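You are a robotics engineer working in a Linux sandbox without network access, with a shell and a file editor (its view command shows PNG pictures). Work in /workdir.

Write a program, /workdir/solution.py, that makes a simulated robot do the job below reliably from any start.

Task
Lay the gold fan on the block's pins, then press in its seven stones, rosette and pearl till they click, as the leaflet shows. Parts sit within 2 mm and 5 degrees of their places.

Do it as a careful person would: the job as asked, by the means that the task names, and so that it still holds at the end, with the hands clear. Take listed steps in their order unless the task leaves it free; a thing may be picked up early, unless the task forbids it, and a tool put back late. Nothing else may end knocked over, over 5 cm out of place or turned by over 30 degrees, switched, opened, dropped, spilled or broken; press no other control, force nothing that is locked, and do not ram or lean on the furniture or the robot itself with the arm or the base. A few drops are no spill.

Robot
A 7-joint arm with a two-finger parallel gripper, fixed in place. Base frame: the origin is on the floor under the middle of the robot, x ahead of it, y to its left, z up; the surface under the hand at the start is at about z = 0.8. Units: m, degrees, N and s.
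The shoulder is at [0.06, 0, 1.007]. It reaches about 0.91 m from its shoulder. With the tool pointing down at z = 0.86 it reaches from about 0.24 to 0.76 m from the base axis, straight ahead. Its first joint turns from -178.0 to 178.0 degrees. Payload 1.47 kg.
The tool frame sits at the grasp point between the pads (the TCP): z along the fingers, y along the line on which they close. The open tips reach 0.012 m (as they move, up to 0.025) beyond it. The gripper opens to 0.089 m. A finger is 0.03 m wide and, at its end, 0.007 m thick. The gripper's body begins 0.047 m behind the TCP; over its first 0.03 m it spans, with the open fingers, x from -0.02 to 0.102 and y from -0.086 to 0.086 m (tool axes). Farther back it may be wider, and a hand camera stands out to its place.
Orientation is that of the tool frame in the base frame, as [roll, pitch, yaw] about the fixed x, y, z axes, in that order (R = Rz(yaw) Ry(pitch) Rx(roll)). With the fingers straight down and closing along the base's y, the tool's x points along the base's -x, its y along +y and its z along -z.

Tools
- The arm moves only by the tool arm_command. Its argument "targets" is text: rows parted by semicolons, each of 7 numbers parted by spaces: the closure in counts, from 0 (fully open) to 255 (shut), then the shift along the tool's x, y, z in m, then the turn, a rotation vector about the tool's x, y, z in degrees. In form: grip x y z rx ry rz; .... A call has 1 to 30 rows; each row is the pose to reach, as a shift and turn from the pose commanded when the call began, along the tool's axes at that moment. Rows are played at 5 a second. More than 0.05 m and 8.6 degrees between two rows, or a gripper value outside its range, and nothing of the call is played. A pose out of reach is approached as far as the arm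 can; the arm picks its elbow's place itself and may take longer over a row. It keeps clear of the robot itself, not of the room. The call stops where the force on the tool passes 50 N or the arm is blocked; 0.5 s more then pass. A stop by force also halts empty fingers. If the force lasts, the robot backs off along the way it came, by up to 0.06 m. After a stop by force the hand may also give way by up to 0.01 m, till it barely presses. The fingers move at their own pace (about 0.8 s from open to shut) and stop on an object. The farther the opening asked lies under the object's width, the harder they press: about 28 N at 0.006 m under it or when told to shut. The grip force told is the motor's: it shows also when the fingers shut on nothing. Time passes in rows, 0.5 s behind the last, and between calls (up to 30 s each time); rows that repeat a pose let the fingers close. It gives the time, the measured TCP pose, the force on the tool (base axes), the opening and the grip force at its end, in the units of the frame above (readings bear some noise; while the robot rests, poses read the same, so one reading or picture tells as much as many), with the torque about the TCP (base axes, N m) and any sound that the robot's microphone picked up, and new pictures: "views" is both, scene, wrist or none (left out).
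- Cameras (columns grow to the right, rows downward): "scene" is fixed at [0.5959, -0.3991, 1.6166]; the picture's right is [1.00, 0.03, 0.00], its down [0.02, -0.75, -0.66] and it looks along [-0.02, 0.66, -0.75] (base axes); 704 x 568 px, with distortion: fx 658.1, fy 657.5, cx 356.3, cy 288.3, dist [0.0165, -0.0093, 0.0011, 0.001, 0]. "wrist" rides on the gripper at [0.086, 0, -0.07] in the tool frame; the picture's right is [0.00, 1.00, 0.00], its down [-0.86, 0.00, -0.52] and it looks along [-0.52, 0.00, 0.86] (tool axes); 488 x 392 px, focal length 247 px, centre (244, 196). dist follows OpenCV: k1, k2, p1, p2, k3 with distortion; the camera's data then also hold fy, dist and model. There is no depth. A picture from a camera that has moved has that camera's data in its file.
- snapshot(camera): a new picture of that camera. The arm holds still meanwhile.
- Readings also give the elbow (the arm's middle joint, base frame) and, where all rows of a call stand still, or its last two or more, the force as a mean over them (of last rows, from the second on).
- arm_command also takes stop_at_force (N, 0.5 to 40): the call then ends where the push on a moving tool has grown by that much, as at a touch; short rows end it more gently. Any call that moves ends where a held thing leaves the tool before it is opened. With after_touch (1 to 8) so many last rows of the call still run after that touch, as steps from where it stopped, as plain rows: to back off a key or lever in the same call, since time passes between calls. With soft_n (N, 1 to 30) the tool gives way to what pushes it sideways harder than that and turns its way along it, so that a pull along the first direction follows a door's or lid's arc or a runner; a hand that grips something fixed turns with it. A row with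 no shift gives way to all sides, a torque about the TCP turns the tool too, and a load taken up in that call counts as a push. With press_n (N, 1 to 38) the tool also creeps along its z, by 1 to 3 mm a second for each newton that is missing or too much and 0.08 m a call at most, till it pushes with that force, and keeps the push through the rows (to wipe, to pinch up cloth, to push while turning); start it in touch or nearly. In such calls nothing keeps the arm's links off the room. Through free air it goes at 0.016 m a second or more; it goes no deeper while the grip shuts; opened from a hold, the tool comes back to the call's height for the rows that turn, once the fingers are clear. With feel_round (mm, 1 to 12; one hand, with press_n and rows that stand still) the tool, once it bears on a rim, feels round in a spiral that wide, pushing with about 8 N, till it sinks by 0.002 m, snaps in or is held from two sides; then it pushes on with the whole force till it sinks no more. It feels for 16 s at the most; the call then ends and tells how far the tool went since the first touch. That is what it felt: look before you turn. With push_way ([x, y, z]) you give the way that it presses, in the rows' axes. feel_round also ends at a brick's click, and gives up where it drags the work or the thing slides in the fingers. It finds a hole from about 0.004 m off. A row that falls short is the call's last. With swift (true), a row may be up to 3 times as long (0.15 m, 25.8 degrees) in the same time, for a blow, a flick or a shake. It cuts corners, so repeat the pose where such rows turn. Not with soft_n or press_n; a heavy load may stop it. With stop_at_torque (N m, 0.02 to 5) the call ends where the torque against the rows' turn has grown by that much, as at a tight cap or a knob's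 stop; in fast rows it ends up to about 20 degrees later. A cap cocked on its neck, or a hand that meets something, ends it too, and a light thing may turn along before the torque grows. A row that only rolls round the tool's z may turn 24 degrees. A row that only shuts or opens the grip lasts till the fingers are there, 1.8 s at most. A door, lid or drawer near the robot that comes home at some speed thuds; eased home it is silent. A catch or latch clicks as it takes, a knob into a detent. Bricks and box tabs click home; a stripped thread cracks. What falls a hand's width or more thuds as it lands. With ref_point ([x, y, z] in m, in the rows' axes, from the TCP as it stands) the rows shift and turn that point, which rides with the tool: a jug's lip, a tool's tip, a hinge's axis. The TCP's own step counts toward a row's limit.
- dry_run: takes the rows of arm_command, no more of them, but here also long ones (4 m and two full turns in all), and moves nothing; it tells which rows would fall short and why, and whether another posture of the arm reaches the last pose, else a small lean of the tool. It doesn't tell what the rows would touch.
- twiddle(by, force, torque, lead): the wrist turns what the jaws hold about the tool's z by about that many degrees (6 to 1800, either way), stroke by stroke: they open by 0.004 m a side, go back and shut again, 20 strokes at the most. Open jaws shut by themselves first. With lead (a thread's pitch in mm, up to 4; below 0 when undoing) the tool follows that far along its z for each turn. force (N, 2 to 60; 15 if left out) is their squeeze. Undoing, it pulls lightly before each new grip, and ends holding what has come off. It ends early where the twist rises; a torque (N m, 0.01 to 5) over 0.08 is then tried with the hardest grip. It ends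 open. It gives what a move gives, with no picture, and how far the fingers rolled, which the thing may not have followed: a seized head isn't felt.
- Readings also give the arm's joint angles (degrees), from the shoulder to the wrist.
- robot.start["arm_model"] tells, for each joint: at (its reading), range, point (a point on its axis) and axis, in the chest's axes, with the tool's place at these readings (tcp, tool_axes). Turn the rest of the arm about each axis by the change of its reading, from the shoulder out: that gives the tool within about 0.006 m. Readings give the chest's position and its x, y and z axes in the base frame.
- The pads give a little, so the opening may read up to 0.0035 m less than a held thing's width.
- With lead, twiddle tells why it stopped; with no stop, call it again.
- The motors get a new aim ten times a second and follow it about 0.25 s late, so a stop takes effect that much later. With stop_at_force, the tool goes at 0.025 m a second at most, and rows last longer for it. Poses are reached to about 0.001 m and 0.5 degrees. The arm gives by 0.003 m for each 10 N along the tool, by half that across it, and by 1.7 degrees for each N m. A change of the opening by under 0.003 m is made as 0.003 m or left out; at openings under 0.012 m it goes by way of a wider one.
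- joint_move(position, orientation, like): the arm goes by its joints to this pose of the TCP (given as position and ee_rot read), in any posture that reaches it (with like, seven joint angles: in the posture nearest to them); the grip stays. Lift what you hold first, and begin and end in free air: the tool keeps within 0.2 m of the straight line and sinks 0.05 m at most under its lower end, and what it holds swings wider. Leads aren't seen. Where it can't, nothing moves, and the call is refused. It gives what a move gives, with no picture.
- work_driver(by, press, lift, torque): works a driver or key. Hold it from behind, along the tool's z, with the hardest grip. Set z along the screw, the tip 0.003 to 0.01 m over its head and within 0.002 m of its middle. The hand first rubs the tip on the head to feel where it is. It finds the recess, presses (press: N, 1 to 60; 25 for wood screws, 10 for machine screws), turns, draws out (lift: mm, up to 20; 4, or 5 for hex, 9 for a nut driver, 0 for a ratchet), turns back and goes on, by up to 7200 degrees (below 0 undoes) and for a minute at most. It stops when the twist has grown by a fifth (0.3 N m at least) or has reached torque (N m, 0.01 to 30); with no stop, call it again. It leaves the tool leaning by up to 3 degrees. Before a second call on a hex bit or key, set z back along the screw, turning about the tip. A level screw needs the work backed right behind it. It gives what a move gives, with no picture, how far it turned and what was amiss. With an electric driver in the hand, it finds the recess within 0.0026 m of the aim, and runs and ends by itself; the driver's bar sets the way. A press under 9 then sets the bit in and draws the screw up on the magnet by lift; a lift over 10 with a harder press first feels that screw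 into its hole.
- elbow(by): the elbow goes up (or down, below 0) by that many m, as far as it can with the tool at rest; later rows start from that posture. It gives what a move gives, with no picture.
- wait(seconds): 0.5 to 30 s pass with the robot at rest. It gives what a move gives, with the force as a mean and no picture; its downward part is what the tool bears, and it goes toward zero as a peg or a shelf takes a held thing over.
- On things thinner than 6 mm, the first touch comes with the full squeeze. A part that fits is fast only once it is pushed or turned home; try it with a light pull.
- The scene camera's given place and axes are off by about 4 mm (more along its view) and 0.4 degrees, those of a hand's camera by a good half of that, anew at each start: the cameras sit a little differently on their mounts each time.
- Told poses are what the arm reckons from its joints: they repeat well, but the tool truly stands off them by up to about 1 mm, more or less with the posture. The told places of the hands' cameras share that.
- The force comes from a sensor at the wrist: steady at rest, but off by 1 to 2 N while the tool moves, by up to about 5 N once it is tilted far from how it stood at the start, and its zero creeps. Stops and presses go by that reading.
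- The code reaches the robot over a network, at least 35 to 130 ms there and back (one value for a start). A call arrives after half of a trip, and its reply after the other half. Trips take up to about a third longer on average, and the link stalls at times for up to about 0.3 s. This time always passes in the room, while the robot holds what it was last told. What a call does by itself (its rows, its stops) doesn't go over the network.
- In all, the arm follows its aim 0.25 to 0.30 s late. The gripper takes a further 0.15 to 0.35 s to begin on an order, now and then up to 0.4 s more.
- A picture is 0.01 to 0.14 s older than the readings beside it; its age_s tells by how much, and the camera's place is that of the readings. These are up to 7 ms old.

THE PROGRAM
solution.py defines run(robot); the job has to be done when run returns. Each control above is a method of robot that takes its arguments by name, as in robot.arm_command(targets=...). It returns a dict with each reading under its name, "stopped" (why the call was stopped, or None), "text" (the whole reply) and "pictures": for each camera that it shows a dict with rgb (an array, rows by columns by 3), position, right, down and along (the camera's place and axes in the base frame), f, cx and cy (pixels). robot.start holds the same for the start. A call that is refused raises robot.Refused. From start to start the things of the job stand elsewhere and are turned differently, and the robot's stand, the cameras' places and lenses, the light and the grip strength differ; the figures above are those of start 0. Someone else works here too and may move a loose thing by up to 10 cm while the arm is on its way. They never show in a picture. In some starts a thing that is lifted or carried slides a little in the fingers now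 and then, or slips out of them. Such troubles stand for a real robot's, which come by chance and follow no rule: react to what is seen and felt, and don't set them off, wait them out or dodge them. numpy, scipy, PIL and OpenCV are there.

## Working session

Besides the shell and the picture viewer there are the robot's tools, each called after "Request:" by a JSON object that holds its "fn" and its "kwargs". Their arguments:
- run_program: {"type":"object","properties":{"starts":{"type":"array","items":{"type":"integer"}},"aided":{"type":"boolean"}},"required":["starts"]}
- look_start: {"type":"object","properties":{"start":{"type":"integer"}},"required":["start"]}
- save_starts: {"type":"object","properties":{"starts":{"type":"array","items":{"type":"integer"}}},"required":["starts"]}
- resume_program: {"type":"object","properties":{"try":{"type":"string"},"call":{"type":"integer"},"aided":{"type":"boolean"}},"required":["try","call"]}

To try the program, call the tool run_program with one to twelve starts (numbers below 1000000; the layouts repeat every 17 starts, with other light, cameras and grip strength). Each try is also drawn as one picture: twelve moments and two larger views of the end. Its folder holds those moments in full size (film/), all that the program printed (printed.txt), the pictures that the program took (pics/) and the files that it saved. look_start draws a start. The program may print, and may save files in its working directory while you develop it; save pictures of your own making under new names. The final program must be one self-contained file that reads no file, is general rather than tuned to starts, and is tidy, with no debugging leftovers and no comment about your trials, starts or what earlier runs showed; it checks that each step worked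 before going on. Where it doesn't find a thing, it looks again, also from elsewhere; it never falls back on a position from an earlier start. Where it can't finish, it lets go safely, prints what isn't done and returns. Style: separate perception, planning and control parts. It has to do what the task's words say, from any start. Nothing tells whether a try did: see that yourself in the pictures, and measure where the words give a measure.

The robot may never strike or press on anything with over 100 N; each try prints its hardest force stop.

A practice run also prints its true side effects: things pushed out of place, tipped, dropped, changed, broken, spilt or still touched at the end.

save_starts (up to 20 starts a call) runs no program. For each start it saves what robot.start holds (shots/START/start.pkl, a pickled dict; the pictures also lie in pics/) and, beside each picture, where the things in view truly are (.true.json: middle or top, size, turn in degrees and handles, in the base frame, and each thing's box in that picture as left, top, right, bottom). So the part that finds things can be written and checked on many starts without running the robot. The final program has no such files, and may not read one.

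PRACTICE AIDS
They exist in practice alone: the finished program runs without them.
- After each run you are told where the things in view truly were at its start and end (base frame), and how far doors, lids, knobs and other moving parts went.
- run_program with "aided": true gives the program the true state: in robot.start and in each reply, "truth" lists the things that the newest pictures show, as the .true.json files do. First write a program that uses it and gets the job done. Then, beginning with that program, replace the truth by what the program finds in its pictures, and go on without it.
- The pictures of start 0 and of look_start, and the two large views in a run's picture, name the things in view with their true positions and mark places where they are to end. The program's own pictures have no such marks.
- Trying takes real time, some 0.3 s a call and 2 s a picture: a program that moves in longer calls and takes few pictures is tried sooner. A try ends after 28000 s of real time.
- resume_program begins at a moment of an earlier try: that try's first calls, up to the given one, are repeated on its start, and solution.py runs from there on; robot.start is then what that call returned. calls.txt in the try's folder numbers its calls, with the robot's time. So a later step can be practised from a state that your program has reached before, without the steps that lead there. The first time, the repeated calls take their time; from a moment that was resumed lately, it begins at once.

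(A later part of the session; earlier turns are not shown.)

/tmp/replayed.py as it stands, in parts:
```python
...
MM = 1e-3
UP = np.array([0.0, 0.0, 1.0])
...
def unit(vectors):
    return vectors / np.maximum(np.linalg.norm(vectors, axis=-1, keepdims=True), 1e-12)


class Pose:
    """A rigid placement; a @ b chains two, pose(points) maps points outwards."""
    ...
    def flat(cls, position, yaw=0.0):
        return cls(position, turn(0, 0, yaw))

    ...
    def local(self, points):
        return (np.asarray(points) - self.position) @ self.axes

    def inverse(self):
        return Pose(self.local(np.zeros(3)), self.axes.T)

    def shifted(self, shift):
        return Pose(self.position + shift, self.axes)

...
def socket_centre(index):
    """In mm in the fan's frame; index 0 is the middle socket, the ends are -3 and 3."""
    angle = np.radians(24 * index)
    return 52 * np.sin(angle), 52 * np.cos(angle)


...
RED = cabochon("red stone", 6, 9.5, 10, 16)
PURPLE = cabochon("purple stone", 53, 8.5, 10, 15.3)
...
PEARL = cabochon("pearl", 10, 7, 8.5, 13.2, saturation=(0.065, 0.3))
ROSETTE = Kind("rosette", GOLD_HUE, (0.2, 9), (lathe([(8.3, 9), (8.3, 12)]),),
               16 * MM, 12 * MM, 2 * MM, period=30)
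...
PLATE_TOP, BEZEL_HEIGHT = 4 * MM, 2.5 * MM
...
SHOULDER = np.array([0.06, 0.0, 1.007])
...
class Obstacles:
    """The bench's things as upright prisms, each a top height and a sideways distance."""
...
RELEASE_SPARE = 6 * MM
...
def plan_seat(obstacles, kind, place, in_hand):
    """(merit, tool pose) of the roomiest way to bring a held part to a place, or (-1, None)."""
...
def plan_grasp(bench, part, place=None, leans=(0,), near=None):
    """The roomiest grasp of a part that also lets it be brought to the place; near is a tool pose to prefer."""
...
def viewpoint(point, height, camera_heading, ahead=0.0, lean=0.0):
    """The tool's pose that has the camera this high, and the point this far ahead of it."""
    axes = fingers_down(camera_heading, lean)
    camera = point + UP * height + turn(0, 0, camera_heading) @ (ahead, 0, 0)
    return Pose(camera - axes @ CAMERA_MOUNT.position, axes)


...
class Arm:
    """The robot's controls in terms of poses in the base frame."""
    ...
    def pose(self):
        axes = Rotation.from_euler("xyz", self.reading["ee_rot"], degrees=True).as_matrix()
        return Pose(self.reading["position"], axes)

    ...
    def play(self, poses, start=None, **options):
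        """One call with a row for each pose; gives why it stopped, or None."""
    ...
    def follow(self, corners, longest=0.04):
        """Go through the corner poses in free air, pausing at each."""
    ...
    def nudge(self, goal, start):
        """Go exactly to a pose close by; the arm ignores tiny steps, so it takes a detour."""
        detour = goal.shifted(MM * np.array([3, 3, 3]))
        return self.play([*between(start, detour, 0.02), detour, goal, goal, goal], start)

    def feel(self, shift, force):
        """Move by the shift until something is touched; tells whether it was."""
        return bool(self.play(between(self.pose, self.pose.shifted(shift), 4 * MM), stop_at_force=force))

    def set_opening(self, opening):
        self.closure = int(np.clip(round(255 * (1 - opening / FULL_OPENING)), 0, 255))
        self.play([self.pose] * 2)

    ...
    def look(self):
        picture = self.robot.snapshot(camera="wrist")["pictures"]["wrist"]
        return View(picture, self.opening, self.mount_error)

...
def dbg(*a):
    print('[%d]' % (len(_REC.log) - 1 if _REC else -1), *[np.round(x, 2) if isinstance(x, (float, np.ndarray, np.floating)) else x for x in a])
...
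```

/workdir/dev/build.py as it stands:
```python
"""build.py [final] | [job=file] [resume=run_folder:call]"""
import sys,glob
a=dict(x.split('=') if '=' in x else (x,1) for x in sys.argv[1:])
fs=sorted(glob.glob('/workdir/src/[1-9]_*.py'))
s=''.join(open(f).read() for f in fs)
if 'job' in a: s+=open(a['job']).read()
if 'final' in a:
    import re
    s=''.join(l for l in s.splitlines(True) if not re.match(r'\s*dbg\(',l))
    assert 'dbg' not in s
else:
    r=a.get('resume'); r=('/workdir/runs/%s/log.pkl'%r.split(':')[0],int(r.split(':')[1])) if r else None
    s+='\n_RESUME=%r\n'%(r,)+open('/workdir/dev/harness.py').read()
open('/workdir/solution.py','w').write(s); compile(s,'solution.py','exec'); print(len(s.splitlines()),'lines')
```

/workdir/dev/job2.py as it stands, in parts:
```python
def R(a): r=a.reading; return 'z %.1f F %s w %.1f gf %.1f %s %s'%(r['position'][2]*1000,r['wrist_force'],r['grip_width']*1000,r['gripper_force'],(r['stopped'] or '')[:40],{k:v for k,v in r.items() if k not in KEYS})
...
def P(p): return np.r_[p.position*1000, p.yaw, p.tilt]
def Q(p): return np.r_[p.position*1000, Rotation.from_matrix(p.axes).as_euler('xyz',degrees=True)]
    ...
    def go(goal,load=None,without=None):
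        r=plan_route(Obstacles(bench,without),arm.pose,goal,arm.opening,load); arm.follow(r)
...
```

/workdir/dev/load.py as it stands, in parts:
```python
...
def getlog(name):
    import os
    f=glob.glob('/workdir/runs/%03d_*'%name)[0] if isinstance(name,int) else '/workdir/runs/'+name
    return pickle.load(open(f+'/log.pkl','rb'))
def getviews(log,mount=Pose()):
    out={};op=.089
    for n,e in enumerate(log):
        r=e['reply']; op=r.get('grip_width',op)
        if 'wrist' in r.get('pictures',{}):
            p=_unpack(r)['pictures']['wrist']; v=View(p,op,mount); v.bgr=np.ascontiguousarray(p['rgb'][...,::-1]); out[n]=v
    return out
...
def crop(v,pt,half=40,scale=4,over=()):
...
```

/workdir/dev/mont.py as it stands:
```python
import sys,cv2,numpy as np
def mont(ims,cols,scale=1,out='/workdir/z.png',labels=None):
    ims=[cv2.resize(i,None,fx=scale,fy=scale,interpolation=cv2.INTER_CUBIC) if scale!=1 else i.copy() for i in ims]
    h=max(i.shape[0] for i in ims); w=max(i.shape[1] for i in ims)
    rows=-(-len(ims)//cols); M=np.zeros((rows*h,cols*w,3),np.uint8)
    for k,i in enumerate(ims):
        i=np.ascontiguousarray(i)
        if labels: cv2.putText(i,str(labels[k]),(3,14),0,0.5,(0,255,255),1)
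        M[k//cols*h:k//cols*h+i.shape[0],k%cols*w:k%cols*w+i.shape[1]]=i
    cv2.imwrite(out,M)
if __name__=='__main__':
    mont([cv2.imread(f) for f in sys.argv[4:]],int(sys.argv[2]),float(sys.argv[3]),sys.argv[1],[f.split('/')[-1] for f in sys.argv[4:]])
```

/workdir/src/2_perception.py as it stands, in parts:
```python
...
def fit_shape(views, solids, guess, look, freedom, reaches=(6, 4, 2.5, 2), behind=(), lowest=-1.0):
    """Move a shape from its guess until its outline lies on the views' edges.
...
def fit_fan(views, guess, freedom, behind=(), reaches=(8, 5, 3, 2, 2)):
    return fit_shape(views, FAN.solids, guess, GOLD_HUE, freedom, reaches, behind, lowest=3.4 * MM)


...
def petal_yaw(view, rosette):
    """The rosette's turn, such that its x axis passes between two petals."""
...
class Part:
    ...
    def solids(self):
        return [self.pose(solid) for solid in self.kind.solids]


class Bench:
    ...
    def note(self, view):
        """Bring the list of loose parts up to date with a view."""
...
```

Request:
{"fn": "resume_program", "kwargs": {"try": "010_start0", "call": 14}}

```text
start 0: the program ran to its end; ended at 75 s after 34 calls; force stops 0; side effects: none; picture: runs/011_start0/film.png
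truly, at the start (base frame, m): fan setting middle [0.453, 0.337, 0.807], turned 142.0 degrees; green stone middle [0.533, 0.274, 0.807], turned 145.0 degrees; blue stone middle [0.71, 0.008, 0.809], turned 30.0 degrees; purple stone middle [0.526, 0.164, 0.808], turned 24.0 degrees; red stone middle [0.547, 0.24, 0.808], turned 131.0 degrees; purple stone middle [0.668, 0.07, 0.811], turned 106.0 degrees; blue stone middle [0.702, 0.145, 0.81], turned 46.0 degrees; green stone middle [0.734, -0.03, 0.807], turned -108.0 degrees; rosette middle [0.727, 0.081, 0.809], turned 105.0 degrees; pearl middle [0.663, 0.16, 0.81], turned -28.0 degrees
truly, at the end (base frame, m): fan setting middle [0.545, 0.388, 0.827], turned -45.0 degrees; green stone middle [0.533, 0.274, 0.807], turned 145.0 degrees; blue stone middle [0.71, 0.008, 0.809], turned 30.0 degrees; purple stone middle [0.526, 0.164, 0.808], turned 24.0 degrees; red stone middle [0.547, 0.24, 0.808], turned 131.0 degrees; purple stone middle [0.668, 0.07, 0.811], turned 106.0 degrees; blue stone middle [0.702, 0.145, 0.81], turned 46.0 degrees; green stone middle [0.734, -0.03, 0.807], turned -108.0 degrees; rosette middle [0.727, 0.081, 0.809], turned 105.0 degrees; pearl middle [0.663, 0.16, 0.81], turned -28.0 degrees; leaflet middle [0.83, 0.229, 0.933], turned -45.0 degrees; pouring funnel middle [0.209, 0.636, 0.893], turned -45.0 degrees
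truly, parts that move: left low cupboard door turns from 0 (shut) to 108 (open) degrees: 0 at the start, 0 to 0 on the way, 0 at the end
[12] mount [ 1.71 -1.93 -1.19] [-0.02 -0.09 -0.08] [467.89 355.81 800.   142.19   0.38] 0.33
[12] red stone [548.28 238.49 800.     0.     0.  ] 1.59
[12] purple stone [526.33 163.59 800.     0.     0.  ] 1.43
[12] green stone [533.39 272.37 800.     0.     0.  ] 1.45
[12] pearl [663.74 159.13 803.     0.     0.  ] 1.93
[12] rosette [428.35 400.89 800.     0.     0.  ] 0.18
[12] purple stone [668.45  68.9  803.     0.     0.  ] 1.27
[12] blue stone [710.65   6.24 800.     0.     0.  ] 1.36
[12] blue stone [702.4  144.13 803.     0.     0.  ] 1.27
[12] green stone [735.62 -30.86 800.     0.     0.  ] 1.03
[12] rosette [728.29  80.54 803.     0.     0.  ] 1.04
[14] block [527.37 370.37 819.62 -44.88   0.  ] 0.93 433
[14] grasp False [467.89 355.81 830.6   42.19   0.  ] 28.0 5.93
[17] fanfit [467.99 355.65 800.24 142.09   0.42] 0.7 86
[19] False [467.9 355.6 830.4  41.9   0.1]
[20] z 830.5 F [0.0, 0.0, 0.0] w 15.7 gf 27.5  {}
[21] fanfit [468.39 355.39 800.51   0.33   0.37 142.05] 0.7 85
[22] z 860.3 F [0.1, 0.0, -1.4] w 15.7 gf 27.8  {}
[23] fanfit [469.14 355.02 830.22   0.37  -1.16 141.  ] 0.66 81
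[25] True z 830.8 F [0.2, -0.3, 0.5] w 15.7 gf 28.4 stopped in row 3: the force on the tool  {'stopped in row 3': "the force on the tool changed by as much as was asked; the commanded pose now lies on the row's line, as far along as the tool got"}
[27] grasp True [336.41 391.18 830.6  142.09   0.  ] 28.0 6.0
[30] fanfit [336.09 392.3  800.45 143.41   0.2 ] 0.97 216
[32] False [335.   392.5  830.1  143.4    0.32]
[33] z 830.4 F [0.1, -0.1, 0.1] w 16.0 gf 27.8  {}
[34] fanfit [335.69 391.82 800.23   0.63  -0.09 143.47] 0.99 200
[35] z 860.8 F [0.1, 0.0, -1.3] w 16.0 gf 27.9  {}
[36] fanfit [336.16 391.22 830.48   0.53  -0.12 143.35] 0.98 196
[41] fanfit [527.19 370.29 836.24  -0.33  -0.05 -44.77] 0.97 199 [527.37 370.37 819.62 -44.88   0.  ]
[43] [527.75 370.08 833.7   -0.01  -0.4  -45.27]
[44] True z 850.4 F [-0.4, -0.3, 0.0] w 16.0 gf 27.6 stopped in row 5: the force on the tool  {'stopped in row 5': "the force on the tool changed by as much as was asked; the commanded pose now lies on the row's line, as far along as the tool got"}
[45] [527.97 370.18 820.39   0.1   -0.41 -45.24]
[46] z 850.4 F [0.1, 0.1, -0.1] w 28.2 gf 0.0  {}
[48] fanfit [528.02 370.15 820.33   0.09  -0.24 -45.16] 0.94 197
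```

```bash
cd /workdir; cat dev/job2.py > dev/job3.py; cat >> dev/job3.py <<'E'
def more(arm,bench,go):
    bench.loose=[p for p in bench.loose if p.trust>.5]
    fan=Pose.flat((*bench.fan.pose.position[:2],.82),bench.fan.pose.yaw); bench.fan.pose=fan
    for kind,idx,err in ((RED,0,0),(PURPLE,1,0.001),(PURPLE,-1,0.002)):
        place=fan@Pose((*np.multiply(socket_centre(idx),MM),PLATE_TOP))
        part=max([p for p in bench.loose if p.kind is kind],key=lambda p:p.trust)
        g=plan_grasp(bench,part,place); dbg(kind.name,'grasp',P(g.tool),g.opening*1000,g.room*1000,g.tool.local(part.pose.position)*1000)
        go(viewpoint(part.pose.position,.14,g.tool.yaw,.015)); arm.set_opening(g.opening); v1=arm.look()
        go(g.tool.shifted(UP*.025)); v2=arm.look(); bench.note(v2); dbg('note',P(part.pose))
        for vs in ([v1],[v2],[v1,v2]):
            f=fit_shape(vs,kind.solids,part.pose,kind.hue,(3,3,.01 if len(vs)==1 else 3,0,0,0),(4,3,2)); dbg('fit',Q(f.pose),f.support,f.count)
        part.pose=Pose((*f.pose.position[:2],part.pose.position[2]))
        g=plan_grasp(bench,part,place,near=v2.tool)
        arm.nudge(g.tool.shifted(UP*.014),v2.tool)
        dbg(arm.feel(-UP*.014,5),P(arm.pose))
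        arm.set_opening(0); dbg(R(arm)); v=arm.look(); bench.loose.remove(part)
        ih=v.tool.inverse()@part.pose; dbg('prior',ih.position*1000); ih.position[1]=0
        def inhand(v,fr):
            guess=v.tool@ih; guess=Pose.flat(guess.position,v.tool.yaw)
            f=fit_shape([v],kind.solids,guess,kind.hue,fr,(4,3,2)); dbg('inhand',v.tool.local(f.pose.position)*1000,f.support,f.count); return v.tool.inverse()@f.pose
        inhand(v,(3,.3,.01,0,0,0))
        arm.follow([arm.pose.shifted(UP*.03)],.02); dbg(R(arm))
        tool=plan_seat(Obstacles(bench),kind,place,ih)[1]; dbg('seat',P(tool))
        go(tool.shifted(UP*.016),ih(kind.solids[0])[::7]); v=arm.look()
        ih2=inhand(v,(3,.3,.01,0,0,0))
        f=fit_fan([v],fan,(1,1,.3,.1,.1,.5),[(v.tool@ih)(kind.solids[0])]+[s for p in bench.seated for s in p.solids()]); dbg('fanfit',Q(f.pose),f.support,f.count)
        place2=f.pose((*np.multiply(socket_centre(idx),MM),PLATE_TOP)); place2[2]=place.position[2]
        goal=v.tool.shifted(place2+UP*.006-v.tool(ih2.position)+err*v.tool.axes[:,0])
        arm.nudge(goal,v.tool); v=arm.look(); dbg('over',(v.tool(ih2.position)-place2)*1000)
        dbg(arm.feel(-UP*.009,4),R(arm)); v=arm.look(); dbg('touch',(v.tool(ih2.position)-place2)*1000)
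        for F in (8,16,24,32):
            arm.play([arm.pose]*6,press_n=F); dbg(F,R(arm),(arm.pose(ih2.position)-place2)*1000)
            if 'click' in arm.reading['text']: break
        v=arm.look(); dbg('pressed',(v.tool(ih2.position)-place2)*1000); inhand(v,(.01,.3,3,0,0,0))
        arm.set_opening(2*kind.radius+RELEASE_SPARE); dbg(R(arm))
        arm.follow([arm.pose.shifted(UP*.03)],.02); v=arm.look()
        bench.seated.append(Part(kind,place))
E
python3 dev/build.py job=dev/job3.py resume=011_start0:48; wc -l runs/011_start0/calls.txt; tail -2 runs/011_start0/calls.txt
```

```text
1149 lines
48 runs/011_start0/calls.txt
47 74.7 s arm_command
48 74.8 s snapshot
```

Request:
{"fn": "resume_program", "kwargs": {"try": "011_start0", "call": 48}}

```text
start 0: the program ran to its end; ended at 178 s after 72 calls; force stops 0; side effects: none; picture: runs/012_start0/film.png
truly, at the start (base frame, m): fan setting middle [0.453, 0.337, 0.807], turned 142.0 degrees; green stone middle [0.533, 0.274, 0.807], turned 145.0 degrees; blue stone middle [0.71, 0.008, 0.809], turned 30.0 degrees; purple stone middle [0.526, 0.164, 0.808], turned 24.0 degrees; red stone middle [0.547, 0.24, 0.808], turned 131.0 degrees; purple stone middle [0.668, 0.07, 0.811], turned 106.0 degrees; blue stone middle [0.702, 0.145, 0.81], turned 46.0 degrees; green stone middle [0.734, -0.03, 0.807], turned -108.0 degrees; rosette middle [0.727, 0.081, 0.809], turned 105.0 degrees; pearl middle [0.663, 0.16, 0.81], turned -28.0 degrees
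truly, at the end (base frame, m): fan setting middle [0.545, 0.388, 0.827], turned -45.0 degrees; green stone middle [0.533, 0.274, 0.807], turned 145.0 degrees; blue stone middle [0.71, 0.008, 0.809], turned 30.0 degrees; purple stone middle [0.576, 0.39, 0.831], turned 131.0 degrees; red stone middle [0.564, 0.408, 0.831], turned 99.0 degrees; purple stone middle [0.546, 0.42, 0.831], turned 69.0 degrees; blue stone middle [0.702, 0.145, 0.81], turned 46.0 degrees; green stone middle [0.734, -0.03, 0.807], turned -108.0 degrees; rosette middle [0.727, 0.081, 0.809], turned 105.0 degrees; pearl middle [0.663, 0.16, 0.81], turned -28.0 degrees; leaflet middle [0.83, 0.229, 0.933], turned -45.0 degrees; pouring funnel middle [0.209, 0.636, 0.893], turned -45.0 degrees
truly, parts that move: left low cupboard door turns from 0 (shut) to 108 (open) degrees: 0 at the start, 0 to 0 on the way, 0 at the end; right low cupboard door turns from 0 (shut) to 108 (open) degrees: 0 at the start, 0 to 0 on the way, 0 at the end
6.6 gf 27.6  {}
[81] prior [ 4.56 -0.02 30.01]
[81] inhand [ 4.81  0.01 30.01] 0.56 20
[82] z 860.4 F [0.2, 0.0, -0.2] w 16.6 gf 27.9  {}
[82] seat [579.12 384.8  854.01 123.     0.06]
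[84] inhand [ 4.5  -0.   30.01] 0.71 25
[84] fanfit [527.5  369.81 820.24   0.     0.   -45.05] 0.85 149
[86] over [-0.81  1.09  5.6 ]
[87] True z 854.2 F [-0.1, -0.1, 0.4] w 16.6 gf 27.8 stopped in row 3: the force on the tool  {'stopped in row 3': "the force on the tool changed by as much as was asked; the commanded pose now lies on the row's line, as far along as the tool got"}
[88] touch [-0.32  1.48  0.31]
[89] 8 z 854.0 F [-1.6, -2.1, 8.0] w 16.6 gf 27.8  {} [-0.47  1.99 -0.  ]
[90] 16 z 853.0 F [-5.4, -5.3, 15.5] w 16.6 gf 28.1  {'heard': 'snap'} [-0.71  1.77 -1.  ]
[91] 24 z 852.6 F [-8.8, -8.2, 23.3] w 16.6 gf 28.0  {} [-0.36  1.76 -1.4 ]
[92] 32 z 850.0 F [-12.5, -10.8, 31.7] w 16.6 gf 27.7  {} [-0.27  1.69 -4.  ]
[93] pressed [ 0.33  1.57 -3.66]
[93] inhand [ 4.56 -0.07 26.62] 0.53 18
[94] z 850.2 F [0.1, 0.2, 0.2] w 23.0 gf 0.1  {}
[96] purple stone grasp [663.48  68.38 832.9    6.     0.  ] 29.0 6.0 [ 5.   0.  29.9]
[101] note [667.99  69.3  803.     0.     0.  ]
[101] fit [668.33  69.41 803.     0.     0.     0.  ] 0.55 42
[101] fit [668.14  69.43 803.     0.     0.     0.  ] 0.71 47
[101] fit [667.54  69.47 801.85   0.     0.     0.  ] 0.62 88
[103] False [661.8  69.4 833.    5.6   0.1]
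[104] z 832.8 F [0.2, 0.0, -0.1] w 16.6 gf 27.3  {}
[105] prior [ 5.45 -0.18 29.57]
[105] inhand [ 6.5  -0.   29.57] 0.67 24
[106] z 862.9 F [0.1, 0.1, -0.4] w 16.6 gf 28.3  {}
[106] seat [542.22 421.69 853.56 -33.53   0.1 ]
[108] inhand [ 6.38  0.02 29.57] 0.67 24
[108] fanfit [528.05 370.94 820.16  -0.     0.01 -44.93] 0.91 161
[110] over [ 0.98 -1.42  6.37]
[111] True z 853.9 F [0.0, -0.2, 0.3] w 16.6 gf 27.9 stopped in row 3: the force on the tool  {'stopped in row 3': "the force on the tool changed by as much as was asked; the commanded pose now lies on the row's line, as far along as the tool got"}
[112] touch [ 0.57 -0.94  0.37]
[113] 8 z 853.7 F [-4.4, -2.0, 7.5] w 16.6 gf 27.8  {} [ 0.16 -0.27  0.13]
[114] 16 z 852.7 F [-8.4, -5.2, 14.6] w 16.6 gf 28.0  {'heard': 'snap'} [-0.24 -0.47 -0.87]
[115] 24 z 852.6 F [-12.8, -8.4, 24.4] w 16.6 gf 28.0  {} [-0.17 -0.27 -0.96]
[116] 32 z 851.3 F [-16.4, -11.5, 31.2] w 16.3 gf 27.7  {} [ 0.29 -0.16 -2.25]
[117] pressed [ 0.68 -0.68 -2.28]
[117] inhand [ 5.46 -0.05 28.2 ] 0.49 17
[118] z 851.4 F [0.2, 0.0, -0.1] w 23.7 gf 0.1  {}
```

```bash
cd /workdir/dev; sed -n '/red stone grasp/,/\[82\]/p' ../runs/012_start0/printed.txt | cut -c1-130; python3 - <<'E'
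from load import *
L=getlog(12); V=getviews(L); print(list(V)[-28:]); print(L[90]['reply']['text'])
ks=list(V)[-24:]
mont([crop(V[n],V[n].tool((0.003,0,.028)),50,3) for n in ks],6,1,labels=ks)
E
```

```text
[48] red stone grasp [548.28 238.49 829.88  72.     0.  ] 31.0 6.0 [ 0.    0.   29.88]
[53] note [548.19 238.94 800.     0.     0.  ]
[53] fit [547.69 238.9  800.     0.     0.     0.  ] 0.77 66
[53] fit [548.3  238.87 800.     0.     0.     0.  ] 0.78 57
[53] fit [547.76 238.77 799.29   0.     0.     0.  ] 0.7 111
[55] False [547.3  239.1  830.    71.7    0.28]
[56] z 830.0 F [0.1, 0.1, 0.0] w 18.9 gf 28.0  {}
[57] prior [ 0.1   0.21 29.93]
[57] inhand [ 0.3  -0.03 29.93] 0.8 32
[58] z 860.0 F [0.1, 0.1, -0.3] w 18.9 gf 27.9  {}
[58] seat [564.93 406.75 853.93  38.86   0.21]
[60] inhand [-0.09  0.04 29.93] 0.78 32
[60] fanfit [527.71 369.76 820.18   0.    -0.   -45.15] 0.6 36
[62] over [ 0.19 -0.12  6.61]
[63] True z 854.2 F [0.0, 0.0, 0.6] w 18.9 gf 27.9 stopped in row 3: the force on the tool  {'stopped in row 3': "the force on the
[64] touch [ 0.27 -0.03  0.23]
[65] 8 z 854.1 F [-3.6, -2.4, 8.6] w 18.9 gf 27.9  {} [-0.31  0.65  0.17]
[66] 16 z 853.8 F [-6.8, -4.4, 16.5] w 18.9 gf 27.4  {} [-0.33  0.92 -0.13]
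[67] 24 z 851.7 F [-9.5, -6.7, 22.7] w 18.9 gf 28.2  {'heard': 'snap'} [ 0.01  1.25 -2.23]
[68] 32 z 850.1 F [-13.0, -10.2, 32.5] w 18.9 gf 28.0  {} [ 0.35  1.79 -3.83]
[69] pressed [ 1.23  1.59 -4.07]
[69] inhand [ 0.14  0.08 25.94] 0.71 30
[70] z 850.3 F [0.2, -0.2, 0.2] w 25.0 gf 0.2  {}
[72] purple stone grasp [521.25 161.27 829.9   18.     0.  ] 29.0 6.0 [ 5.  -0.  29.9]
[77] note [526.25 163.42 800.     0.     0.  ]
[77] fit [526.37 164.   800.     0.     0.     0.  ] 0.74 56
[77] fit [526.3  163.87 800.     0.     0.     0.  ] 0.81 54
[77] fit [526.15 163.93 799.68   0.     0.     0.  ] 0.78 111
[79] False [520.5 163.  830.   18.1   0.1]
[80] z 830.2 F [0.2, 0.1, 0.1] w 16.6 gf 27.6  {}
[81] prior [ 4.56 -0.02 30.01]
[81] inhand [ 4.81  0.01 30.01] 0.56 20
[82] z 860.4 F [0.2, 0.0, -0.2] w 16.6 gf 27.9  {}
[41, 43, 45, 48, 51, 53, 57, 60, 62, 64, 69, 72, 75, 77, 81, 84, 86, 88, 93, 96, 99, 101, 105, 108, 110, 112, 117, 120]
time: 137.1
position: [0.5779, 0.3864, 0.853]
ee_rot: [-179.8, -0.1, 122.8]
wrist_force: [-5.4, -5.3, 15.5]
mean force: [-4.63, -4.53, 14.22]
ft_torque: [-0.11, 0.22, 0.03]
grip_width: 0.0166
gripper_force: 28.1
joint angles: [30.9, 41.6, 8.3, 76.8, -6.1, 62.3, -82.8]
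elbow: [0.2561, 0.1261, 1.192]
joints allow a turn about the tool's z of: [280.0, -100.0]
chest position: [-0.0004, -0.0004, 1.0071]
chest axes: [[1.0, 0.0, 0.0004], [0.0, 1.0, 0.0003], [-0.0004, -0.0003, 1.0]]
heard: snap
```

View /workdir/z.png

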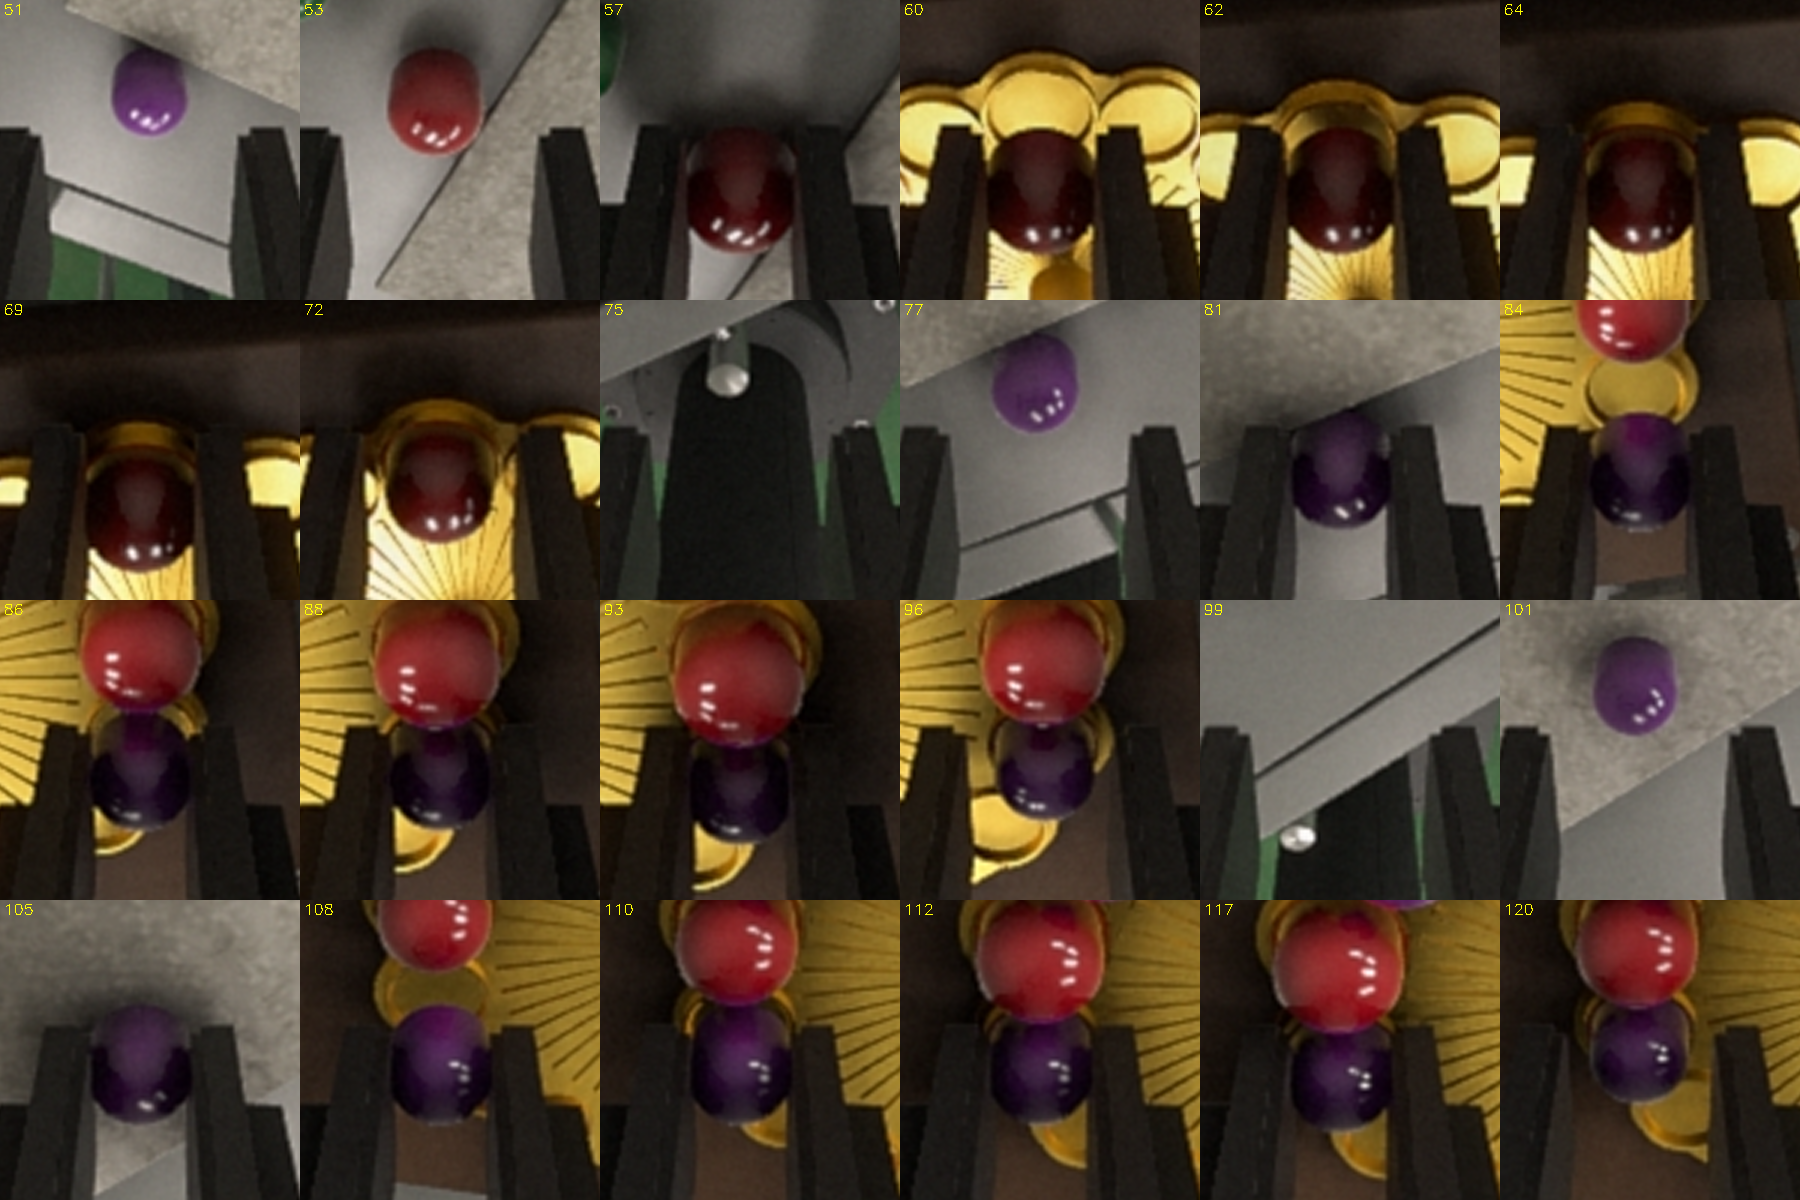

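```bash
cd /workdir; cat dev/job3.py > dev/job4.py; cat >> dev/job4.py <<'E'
_more=more
def more(arm,bench,go):
    _more(arm,bench,go); fan=bench.fan.pose
    for kind,h in ((ROSETTE,.004),(PEARL,.013)):
        place=fan@Pose((0,0,h))
        part=max([p for p in bench.loose if p.kind is kind],key=lambda p:p.trust)
        g=plan_grasp(bench,part); dbg(kind.name,'grasp',P(g.tool),g.opening*1000,g.room*1000,g.tool.local(part.pose.position)*1000)
        go(viewpoint(part.pose.position,.14,g.tool.yaw,.015)); arm.set_opening(g.opening); v1=arm.look()
        go(g.tool.shifted(UP*.025)); v2=arm.look(); bench.note(v2); dbg('note',P(part.pose))
        for vs in ([v1],[v2],[v1,v2]):
            f=fit_shape(vs,kind.solids,part.pose,kind.hue,(3,3,.01 if len(vs)==1 else 3,0,0,0),(4,3,2)); dbg('fit',Q(f.pose),f.support,f.count)
        part.pose=Pose((*f.pose.position[:2],part.pose.position[2]))
        if kind is ROSETTE:
            dbg('petals',petal_yaw(v1,part.pose),petal_yaw(v2,part.pose)); part.pose=Pose.flat(part.pose.position,15)
        g=plan_grasp(bench,part,near=v2.tool)
        go(g.tool.shifted(UP*.02)); v2=arm.look()
        arm.nudge(g.tool.shifted(UP*.014),v2.tool)
        dbg(arm.feel(-UP*.014,5),P(arm.pose))
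        arm.set_opening(0); dbg(R(arm)); v=arm.look(); bench.loose.remove(part)
        ih=v.tool.inverse()@part.pose; dbg('prior',ih.position*1000); ih.position[1]=0
        def inhand(v,fr):
            guess=v.tool@ih
            f=fit_shape([v],kind.solids,guess,kind.hue,fr,(4,3,2)); dbg('inhand',v.tool.local(f.pose.position)*1000,f.support,f.count); return v.tool.inverse()@f.pose
        inhand(v,(3,3,.01,0,0,0))
        arm.follow([arm.pose.shifted(UP*.03)],.02); dbg(R(arm))
        tool=plan_seat(Obstacles(bench),kind,place.shifted(UP*.012),ih)[1].shifted(-UP*.012); dbg('seat',P(tool))
        go(tool.shifted(UP*.02),ih(kind.solids[0])[::7]); v=arm.look()
        ih2=inhand(v,(3,3,.01,0,0,0))
        f=fit_fan([v],fan,(1,1,.3,.1,.1,.5),[(v.tool@ih)(kind.solids[0])]+[s for p in bench.seated for s in p.solids()]); dbg('fanfit',Q(f.pose),f.support,f.count)
        place2=f.pose((0,0,h)); place2[2]=place.position[2]
        goal=v.tool.shifted(place2+UP*.013-v.tool(ih2.position))
        arm.nudge(goal,v.tool); v=arm.look(); dbg('over',(v.tool(ih2.position)-place2)*1000)
        dbg(arm.feel(-UP*.016,4),R(arm)[:90]); v=arm.look(); dbg('touch',(v.tool(ih2.position)-place2)*1000)
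        for F in (8,12,16,20,24,32):
            arm.play([arm.pose]*6,press_n=F); dbg(F,R(arm),(arm.pose(ih2.position)-place2)*1000)
            if 'heard' in arm.reading: break
        v=arm.look(); dbg('pressed',(v.tool(ih2.position)-place2)*1000); inhand(v,(.01,.3,3,0,0,0))
        arm.set_opening(2*kind.radius+RELEASE_SPARE); dbg(R(arm))
        arm.follow([arm.pose.shifted(UP*.03)],.02); v=arm.look()
        bench.seated.append(Part(kind,place))
E
python3 dev/build.py job=dev/job4.py resume=012_start0:120;  tail -1 runs/012_start0/calls.txt
```

```text
1189 lines
120 178.4 s snapshot
```

Request:
{"fn": "resume_program", "kwargs": {"try": "012_start0", "call": 120}}

```text
start 0: the program ran to its end; ended at 259 s after 53 calls; force stops 0; side effects: none; picture: runs/013_start0/film.png
truly, at the start (base frame, m): fan setting middle [0.453, 0.337, 0.807], turned 142.0 degrees; green stone middle [0.533, 0.274, 0.807], turned 145.0 degrees; blue stone middle [0.71, 0.008, 0.809], turned 30.0 degrees; purple stone middle [0.526, 0.164, 0.808], turned 24.0 degrees; red stone middle [0.547, 0.24, 0.808], turned 131.0 degrees; purple stone middle [0.668, 0.07, 0.811], turned 106.0 degrees; blue stone middle [0.702, 0.145, 0.81], turned 46.0 degrees; green stone middle [0.734, -0.03, 0.807], turned -108.0 degrees; rosette middle [0.727, 0.081, 0.809], turned 105.0 degrees; pearl middle [0.663, 0.16, 0.81], turned -28.0 degrees
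truly, at the end (base frame, m): fan setting middle [0.545, 0.389, 0.827], turned -45.0 degrees; green stone middle [0.533, 0.274, 0.807], turned 145.0 degrees; blue stone middle [0.71, 0.008, 0.809], turned 30.0 degrees; purple stone middle [0.576, 0.39, 0.831], turned 131.0 degrees; red stone middle [0.564, 0.408, 0.831], turned 99.0 degrees; purple stone middle [0.546, 0.42, 0.831], turned 69.0 degrees; blue stone middle [0.702, 0.145, 0.81], turned 46.0 degrees; green stone middle [0.734, -0.03, 0.807], turned -108.0 degrees; rosette middle [0.528, 0.372, 0.835], turned 136.0 degrees; pearl middle [0.528, 0.372, 0.845], turned 3.0 degrees; leaflet middle [0.83, 0.229, 0.933], turned -45.0 degrees; pouring funnel middle [0.209, 0.636, 0.893], turned -45.0 degrees
truly, parts that move: left low cupboard door turns from 0 (shut) to 108 (open) degrees: 0 at the start, 0 to 0 on the way, 0 at the end; right low cupboard door turns from 0 (shut) to 108 (open) degrees: 0 at the start, 0 to 0 on the way, 0 at the end
] 0.45 34
[125] fit [726.39  80.36 803.     0.     0.     0.  ] 0.8 47
[125] fit [727.3   80.34 804.26   0.     0.     0.  ] 0.64 87
[125] petals 14.66 14.15
[129] False [727.   80.5 829.7  15.2   0.1]
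[130] z 829.7 F [0.1, 0.1, -0.2] w 32.0 gf 27.5  {}
[131] prior [-0.13 -0.01 26.48]
[131] inhand [-1.26 -0.13 26.48] 0.72 49
[132] z 859.8 F [0.1, -0.1, -0.6] w 32.0 gf 27.9  {}
[132] seat [528.07 370.23 850.48  45.13   0.09]
[134] inhand [-1.11 -0.07 26.48] 0.81 55
[134] fanfit [528.07 370.69 820.52   0.01  -0.01 -44.75] 0.79 183
[136] over [ 0.41  0.29 13.45]
[137] True z 857.8 F [-0.2, -0.3, -0.7] w 32.0 gf 28.3 stopped in row 4: the force on the tool  {'sto
[138] touch [-0.24 -0.03  6.9 ]
[139] 8 z 855.8 F [-6.2, -3.9, 8.0] w 32.0 gf 27.9  {} [-0.57  0.34  5.33]
[140] 12 z 855.6 F [-7.7, -5.1, 11.2] w 32.0 gf 28.4  {} [-0.53  0.47  5.13]
[141] 16 z 852.8 F [-6.3, -3.8, 13.7] w 32.0 gf 28.0  {} [0.56 1.77 2.32]
[142] 20 z 846.9 F [-4.4, -2.6, 16.8] w 31.7 gf 28.5  {} [ 2.19  3.3  -3.59]
[143] 24 z 846.9 F [-7.2, -4.1, 22.8] w 31.7 gf 28.0  {} [ 2.19  3.2  -3.59]
[144] 32 z 846.8 F [-11.3, -7.2, 32.0] w 31.7 gf 27.9  {} [ 2.19  3.3  -3.69]
[145] pressed [ 2.74  3.08 -3.72]
[145] inhand [-0.13 -0.04 28.16] 0.22 15
[146] z 847.2 F [0.1, 0.1, -0.1] w 37.8 gf 0.1  {}
[148] pearl grasp [662.06 159.35 832.89   6.     0.  ] 26.0 6.0 [ 0.    0.   29.89]
[153] note [661.1  156.92 803.     0.     0.  ]
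[153] fit [663.6  159.08 803.     0.     0.     0.  ] 0.75 47
[153] fit [663.86 158.77 803.     0.     0.     0.  ] 0.7 38
[153] fit [663.59 159.   802.51   0.     0.     0.  ] 0.7 82
[157] False [663.3  159.   832.7    5.9    0.51]
[158] z 832.7 F [0.2, 0.0, 0.0] w 14.1 gf 27.7  {}
[159] prior [ 0.09 -0.39 29.27]
[159] inhand [-0.18  0.15 29.27] 0.04 1
[160] z 863.1 F [0.1, 0.3, -0.3] w 14.1 gf 27.6  {}
[160] seat [527.79 370.27 862.27  38.85   0.47]
[162] inhand [ 0.19 -0.2  29.27] 0.79 22
[162] fanfit [527.71 370.62 820.52   0.    -0.   -44.74] 0.81 180
[164] over [ 0.4  -0.14 12.99]
[165] True z 868.9 F [0.1, -0.1, 0.5] w 14.1 gf 28.3 stopped in row 4: the force on the tool  {'stopp
[166] touch [0.54 0.3  6.7 ]
[167] 8 z 868.7 F [-0.9, -0.6, 6.8] w 14.1 gf 27.8  {} [0.57 0.99 6.43]
[168] 12 z 868.5 F [-3.1, -2.2, 12.5] w 14.1 gf 28.1  {} [0.57 1.49 6.23]
[169] 16 z 867.0 F [-4.1, -3.2, 15.1] w 14.1 gf 28.0  {'heard': 'snap'} [0.51 1.62 4.73]
[170] pressed [1.12 1.13 4.4 ]
[170] inhand [ 0.1  -0.1  28.76] 0.74 20
[171] z 868.2 F [0.1, -0.1, -0.2] w 19.5 gf 0.0  {}
```

```bash
cd /workdir/dev; sed -n '/rosette grasp/,$p' ../runs/013_start0/printed.txt | cut -c1-130 | head -32; python3 - <<'E'
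from load import *
L=getlog(13); V=getviews(L); ks=[k for k in V if k>120]
mont([crop(V[n],V[n].tool((0.003,0,.028)),50,3) for n in ks],6,1,labels=ks)
E
```

```text
[120] rosette grasp [726.76  80.55 829.72   0.     0.  ] 44.0 6.0 [ 0.    0.   26.72]
[125] note [726.54  80.42 803.     0.     0.  ]
[125] fit [727.16  80.52 803.     0.     0.     0.  ] 0.45 34
[125] fit [726.39  80.36 803.     0.     0.     0.  ] 0.8 47
[125] fit [727.3   80.34 804.26   0.     0.     0.  ] 0.64 87
[125] petals 14.66 14.15
[129] False [727.   80.5 829.7  15.2   0.1]
[130] z 829.7 F [0.1, 0.1, -0.2] w 32.0 gf 27.5  {}
[131] prior [-0.13 -0.01 26.48]
[131] inhand [-1.26 -0.13 26.48] 0.72 49
[132] z 859.8 F [0.1, -0.1, -0.6] w 32.0 gf 27.9  {}
[132] seat [528.07 370.23 850.48  45.13   0.09]
[134] inhand [-1.11 -0.07 26.48] 0.81 55
[134] fanfit [528.07 370.69 820.52   0.01  -0.01 -44.75] 0.79 183
[136] over [ 0.41  0.29 13.45]
[137] True z 857.8 F [-0.2, -0.3, -0.7] w 32.0 gf 28.3 stopped in row 4: the force on the tool  {'sto
[138] touch [-0.24 -0.03  6.9 ]
[139] 8 z 855.8 F [-6.2, -3.9, 8.0] w 32.0 gf 27.9  {} [-0.57  0.34  5.33]
[140] 12 z 855.6 F [-7.7, -5.1, 11.2] w 32.0 gf 28.4  {} [-0.53  0.47  5.13]
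[141] 16 z 852.8 F [-6.3, -3.8, 13.7] w 32.0 gf 28.0  {} [0.56 1.77 2.32]
[142] 20 z 846.9 F [-4.4, -2.6, 16.8] w 31.7 gf 28.5  {} [ 2.19  3.3  -3.59]
[143] 24 z 846.9 F [-7.2, -4.1, 22.8] w 31.7 gf 28.0  {} [ 2.19  3.2  -3.59]
[144] 32 z 846.8 F [-11.3, -7.2, 32.0] w 31.7 gf 27.9  {} [ 2.19  3.3  -3.69]
[145] pressed [ 2.74  3.08 -3.72]
[145] inhand [-0.13 -0.04 28.16] 0.22 15
[146] z 847.2 F [0.1, 0.1, -0.1] w 37.8 gf 0.1  {}
[148] pearl grasp [662.06 159.35 832.89   6.     0.  ] 26.0 6.0 [ 0.    0.   29.89]
[153] note [661.1  156.92 803.     0.     0.  ]
[153] fit [663.6  159.08 803.     0.     0.     0.  ] 0.75 47
[153] fit [663.86 158.77 803.     0.     0.     0.  ] 0.7 38
[153] fit [663.59 159.   802.51   0.     0.     0.  ] 0.7 82
[157] False [663.3  159.   832.7    5.9    0.51]
```

View /workdir/z.png

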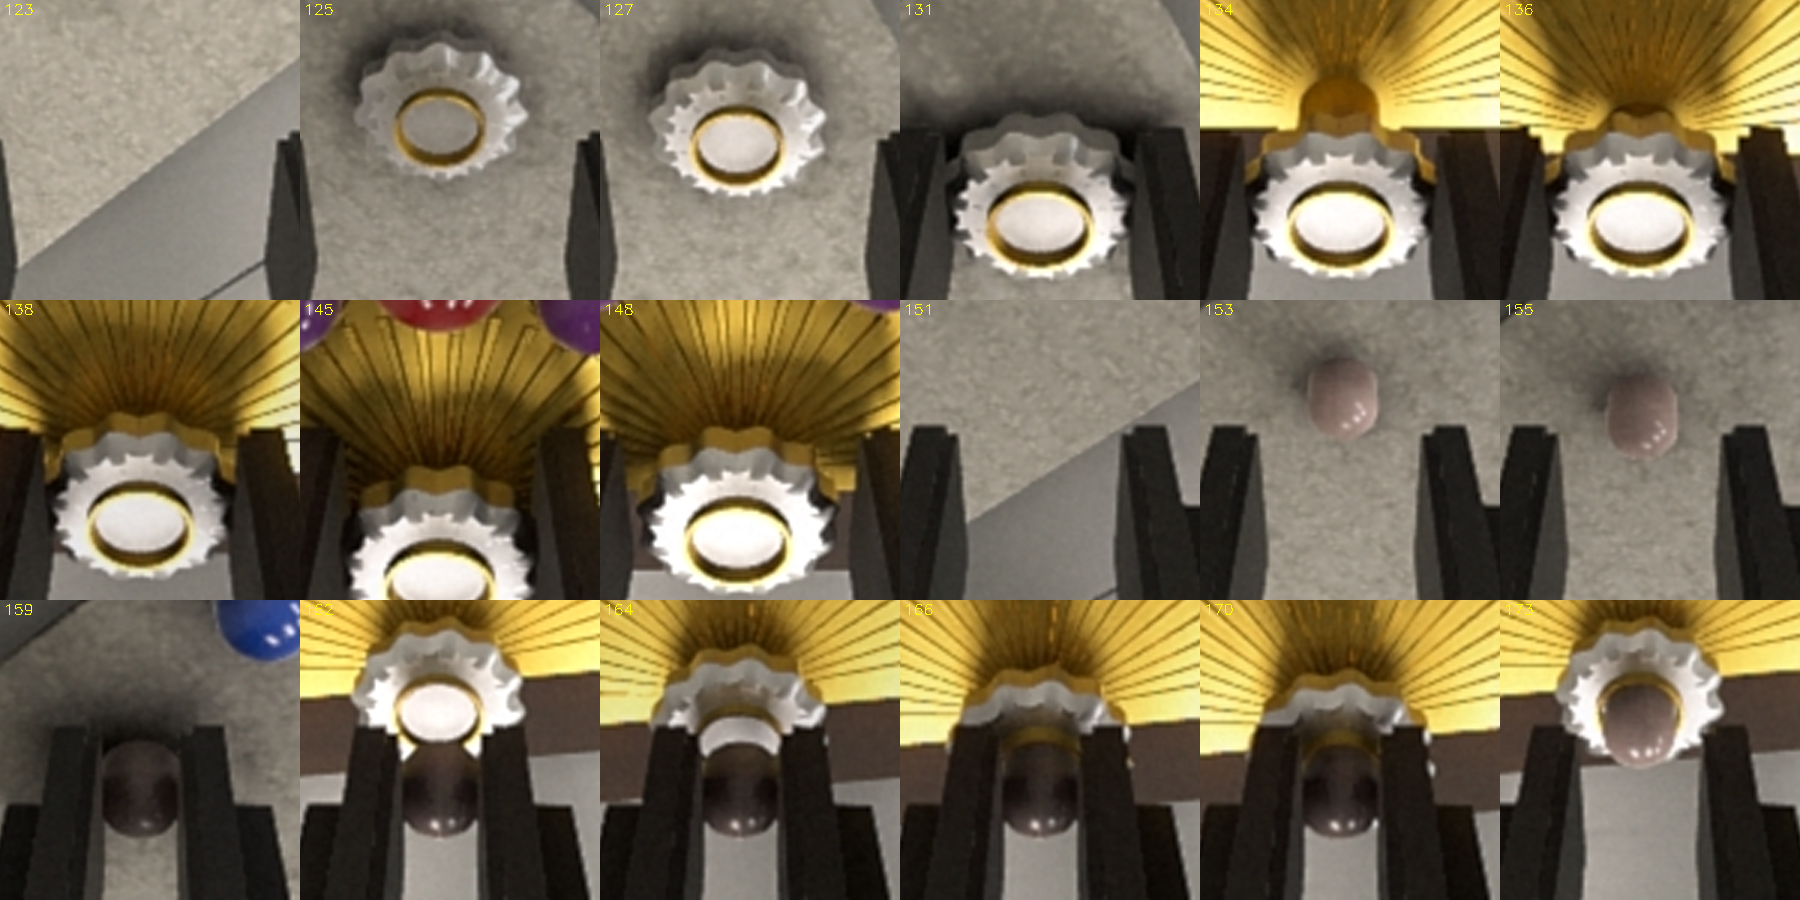

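```bash
cd /workdir; cat dev/job2.py > dev/job5.py; cat >> dev/job5.py <<'E'
def run(robot):
    arm=Arm(robot); arm.closure=255; arm.play([arm.pose]); p0=arm.pose; dbg(R(arm))
    way=-UP-.25*unit((p0.position-SHOULDER)*(1,1,0))
    def S(): dbg(R(arm)[:60],arm.reading.get('heard'),(arm.pose.position-p0.position)*1000)
    for k in range(4):
        q=arm.pose.shifted(way*.0015); arm.play([q]*3); S()
    arm.set_opening(.038); S()
    arm.follow([Pose(p0.position+UP*.014,p0.axes)]); arm.set_opening(0); S()
    arm.feel(-UP*.01,3); S()
    for k in range(7):
        q=arm.pose.shifted(way*.0015); arm.play([q]*3); S()
    arm.follow([Pose(p0.position+UP*.03,p0.axes)])
E
python3 dev/build.py job=dev/job5.py
```

```text
1124 lines
```

Request:
{"fn": "resume_program", "kwargs": {"try": "013_start0", "call": 138}}

```text
start 0: the program ran to its end; ended at 234 s after 17 calls; force stops 0; side effects: none; picture: runs/014_start0/film.png
truly, at the start (base frame, m): fan setting middle [0.453, 0.337, 0.807], turned 142.0 degrees; green stone middle [0.533, 0.274, 0.807], turned 145.0 degrees; blue stone middle [0.71, 0.008, 0.809], turned 30.0 degrees; purple stone middle [0.526, 0.164, 0.808], turned 24.0 degrees; red stone middle [0.547, 0.24, 0.808], turned 131.0 degrees; purple stone middle [0.668, 0.07, 0.811], turned 106.0 degrees; blue stone middle [0.702, 0.145, 0.81], turned 46.0 degrees; green stone middle [0.734, -0.03, 0.807], turned -108.0 degrees; rosette middle [0.727, 0.081, 0.809], turned 105.0 degrees; pearl middle [0.663, 0.16, 0.81], turned -28.0 degrees
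truly, at the end (base frame, m): fan setting middle [0.544, 0.388, 0.827], turned -45.0 degrees; green stone middle [0.533, 0.274, 0.807], turned 145.0 degrees; blue stone middle [0.71, 0.008, 0.809], turned 30.0 degrees; purple stone middle [0.575, 0.39, 0.831], turned 131.0 degrees; red stone middle [0.564, 0.408, 0.831], turned 99.0 degrees; purple stone middle [0.545, 0.419, 0.831], turned 69.0 degrees; blue stone middle [0.702, 0.145, 0.81], turned 46.0 degrees; green stone middle [0.734, -0.03, 0.807], turned -108.0 degrees; rosette middle [0.527, 0.371, 0.835], turned 135.0 degrees; pearl middle [0.663, 0.16, 0.81], turned -28.0 degrees; leaflet middle [0.83, 0.229, 0.933], turned -45.0 degrees; pouring funnel middle [0.209, 0.636, 0.893], turned -45.0 degrees
truly, parts that move: right low cupboard door turns from 0 (shut) to 108 (open) degrees: 0 at the start, 0 to 0 on the way, 0 at the end
[1] z 857.8 F [-0.5, -0.6, -0.6] w 32.0 gf 27.6  {}
[2] z 856.6 F [-0.4, -0.3, -0.4] w 32.0 gf 27.9  {} None [ 0.1  0.1 -1.2]
[3] z 856.0 F [-0.7, -0.6, 2.0] w 32.0 gf 27.8  {} None [ 0.1  0.  -1.8]
[4] z 856.0 F [-1.1, -0.9, 3.9] w 32.0 gf 28.4  {} None [ 0.1  0.  -1.8]
[5] z 856.0 F [-0.4, -0.2, 5.7] w 32.0 gf 27.3  {} None [ 0.  -0.1 -1.8]
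[6] z 856.0 F [0.2, 0.0, -0.1] w 38.1 gf 0.1  {} None [-0.1 -0.1 -1.8]
[8] z 868.1 F [0.1, -0.1, -0.1] w 0.0 gf 22.5  {} None [-0.3 -0.3 10.3]
[9] z 864.9 F [-0.2, -0.1, 0.6] w 0.0 gf 21.9 stopped in row 3:  None [-0.3 -0.1  7.1]
[10] z 864.8 F [-1.2, -0.8, 3.2] w 0.0 gf 21.8  {} None [-0.2  0.   7. ]
[11] z 864.8 F [0.1, 0.4, 4.0] w 0.0 gf 22.3  {} None [-0.4 -0.1  7. ]
[12] z 864.7 F [-0.1, 0.2, 5.2] w 0.0 gf 21.9  {} None [-0.4 -0.2  6.9]
[13] z 864.6 F [-1.4, -0.7, 8.2] w 0.0 gf 21.6  {} None [-0.3 -0.1  6.8]
[14] z 864.6 F [-0.3, -0.6, 9.1] w 0.0 gf 22.2  {} None [-0.4 -0.1  6.8]
[15] z 864.5 F [-1.3, -1.3, 11.9] w 0.0 gf 22.1  {} None [-0.4  0.   6.7]
[16] z 864.5 F [-1.4, -0.7, 13.0] w 0.0 gf 22.1  {} None [-0.4 -0.1  6.7]
```

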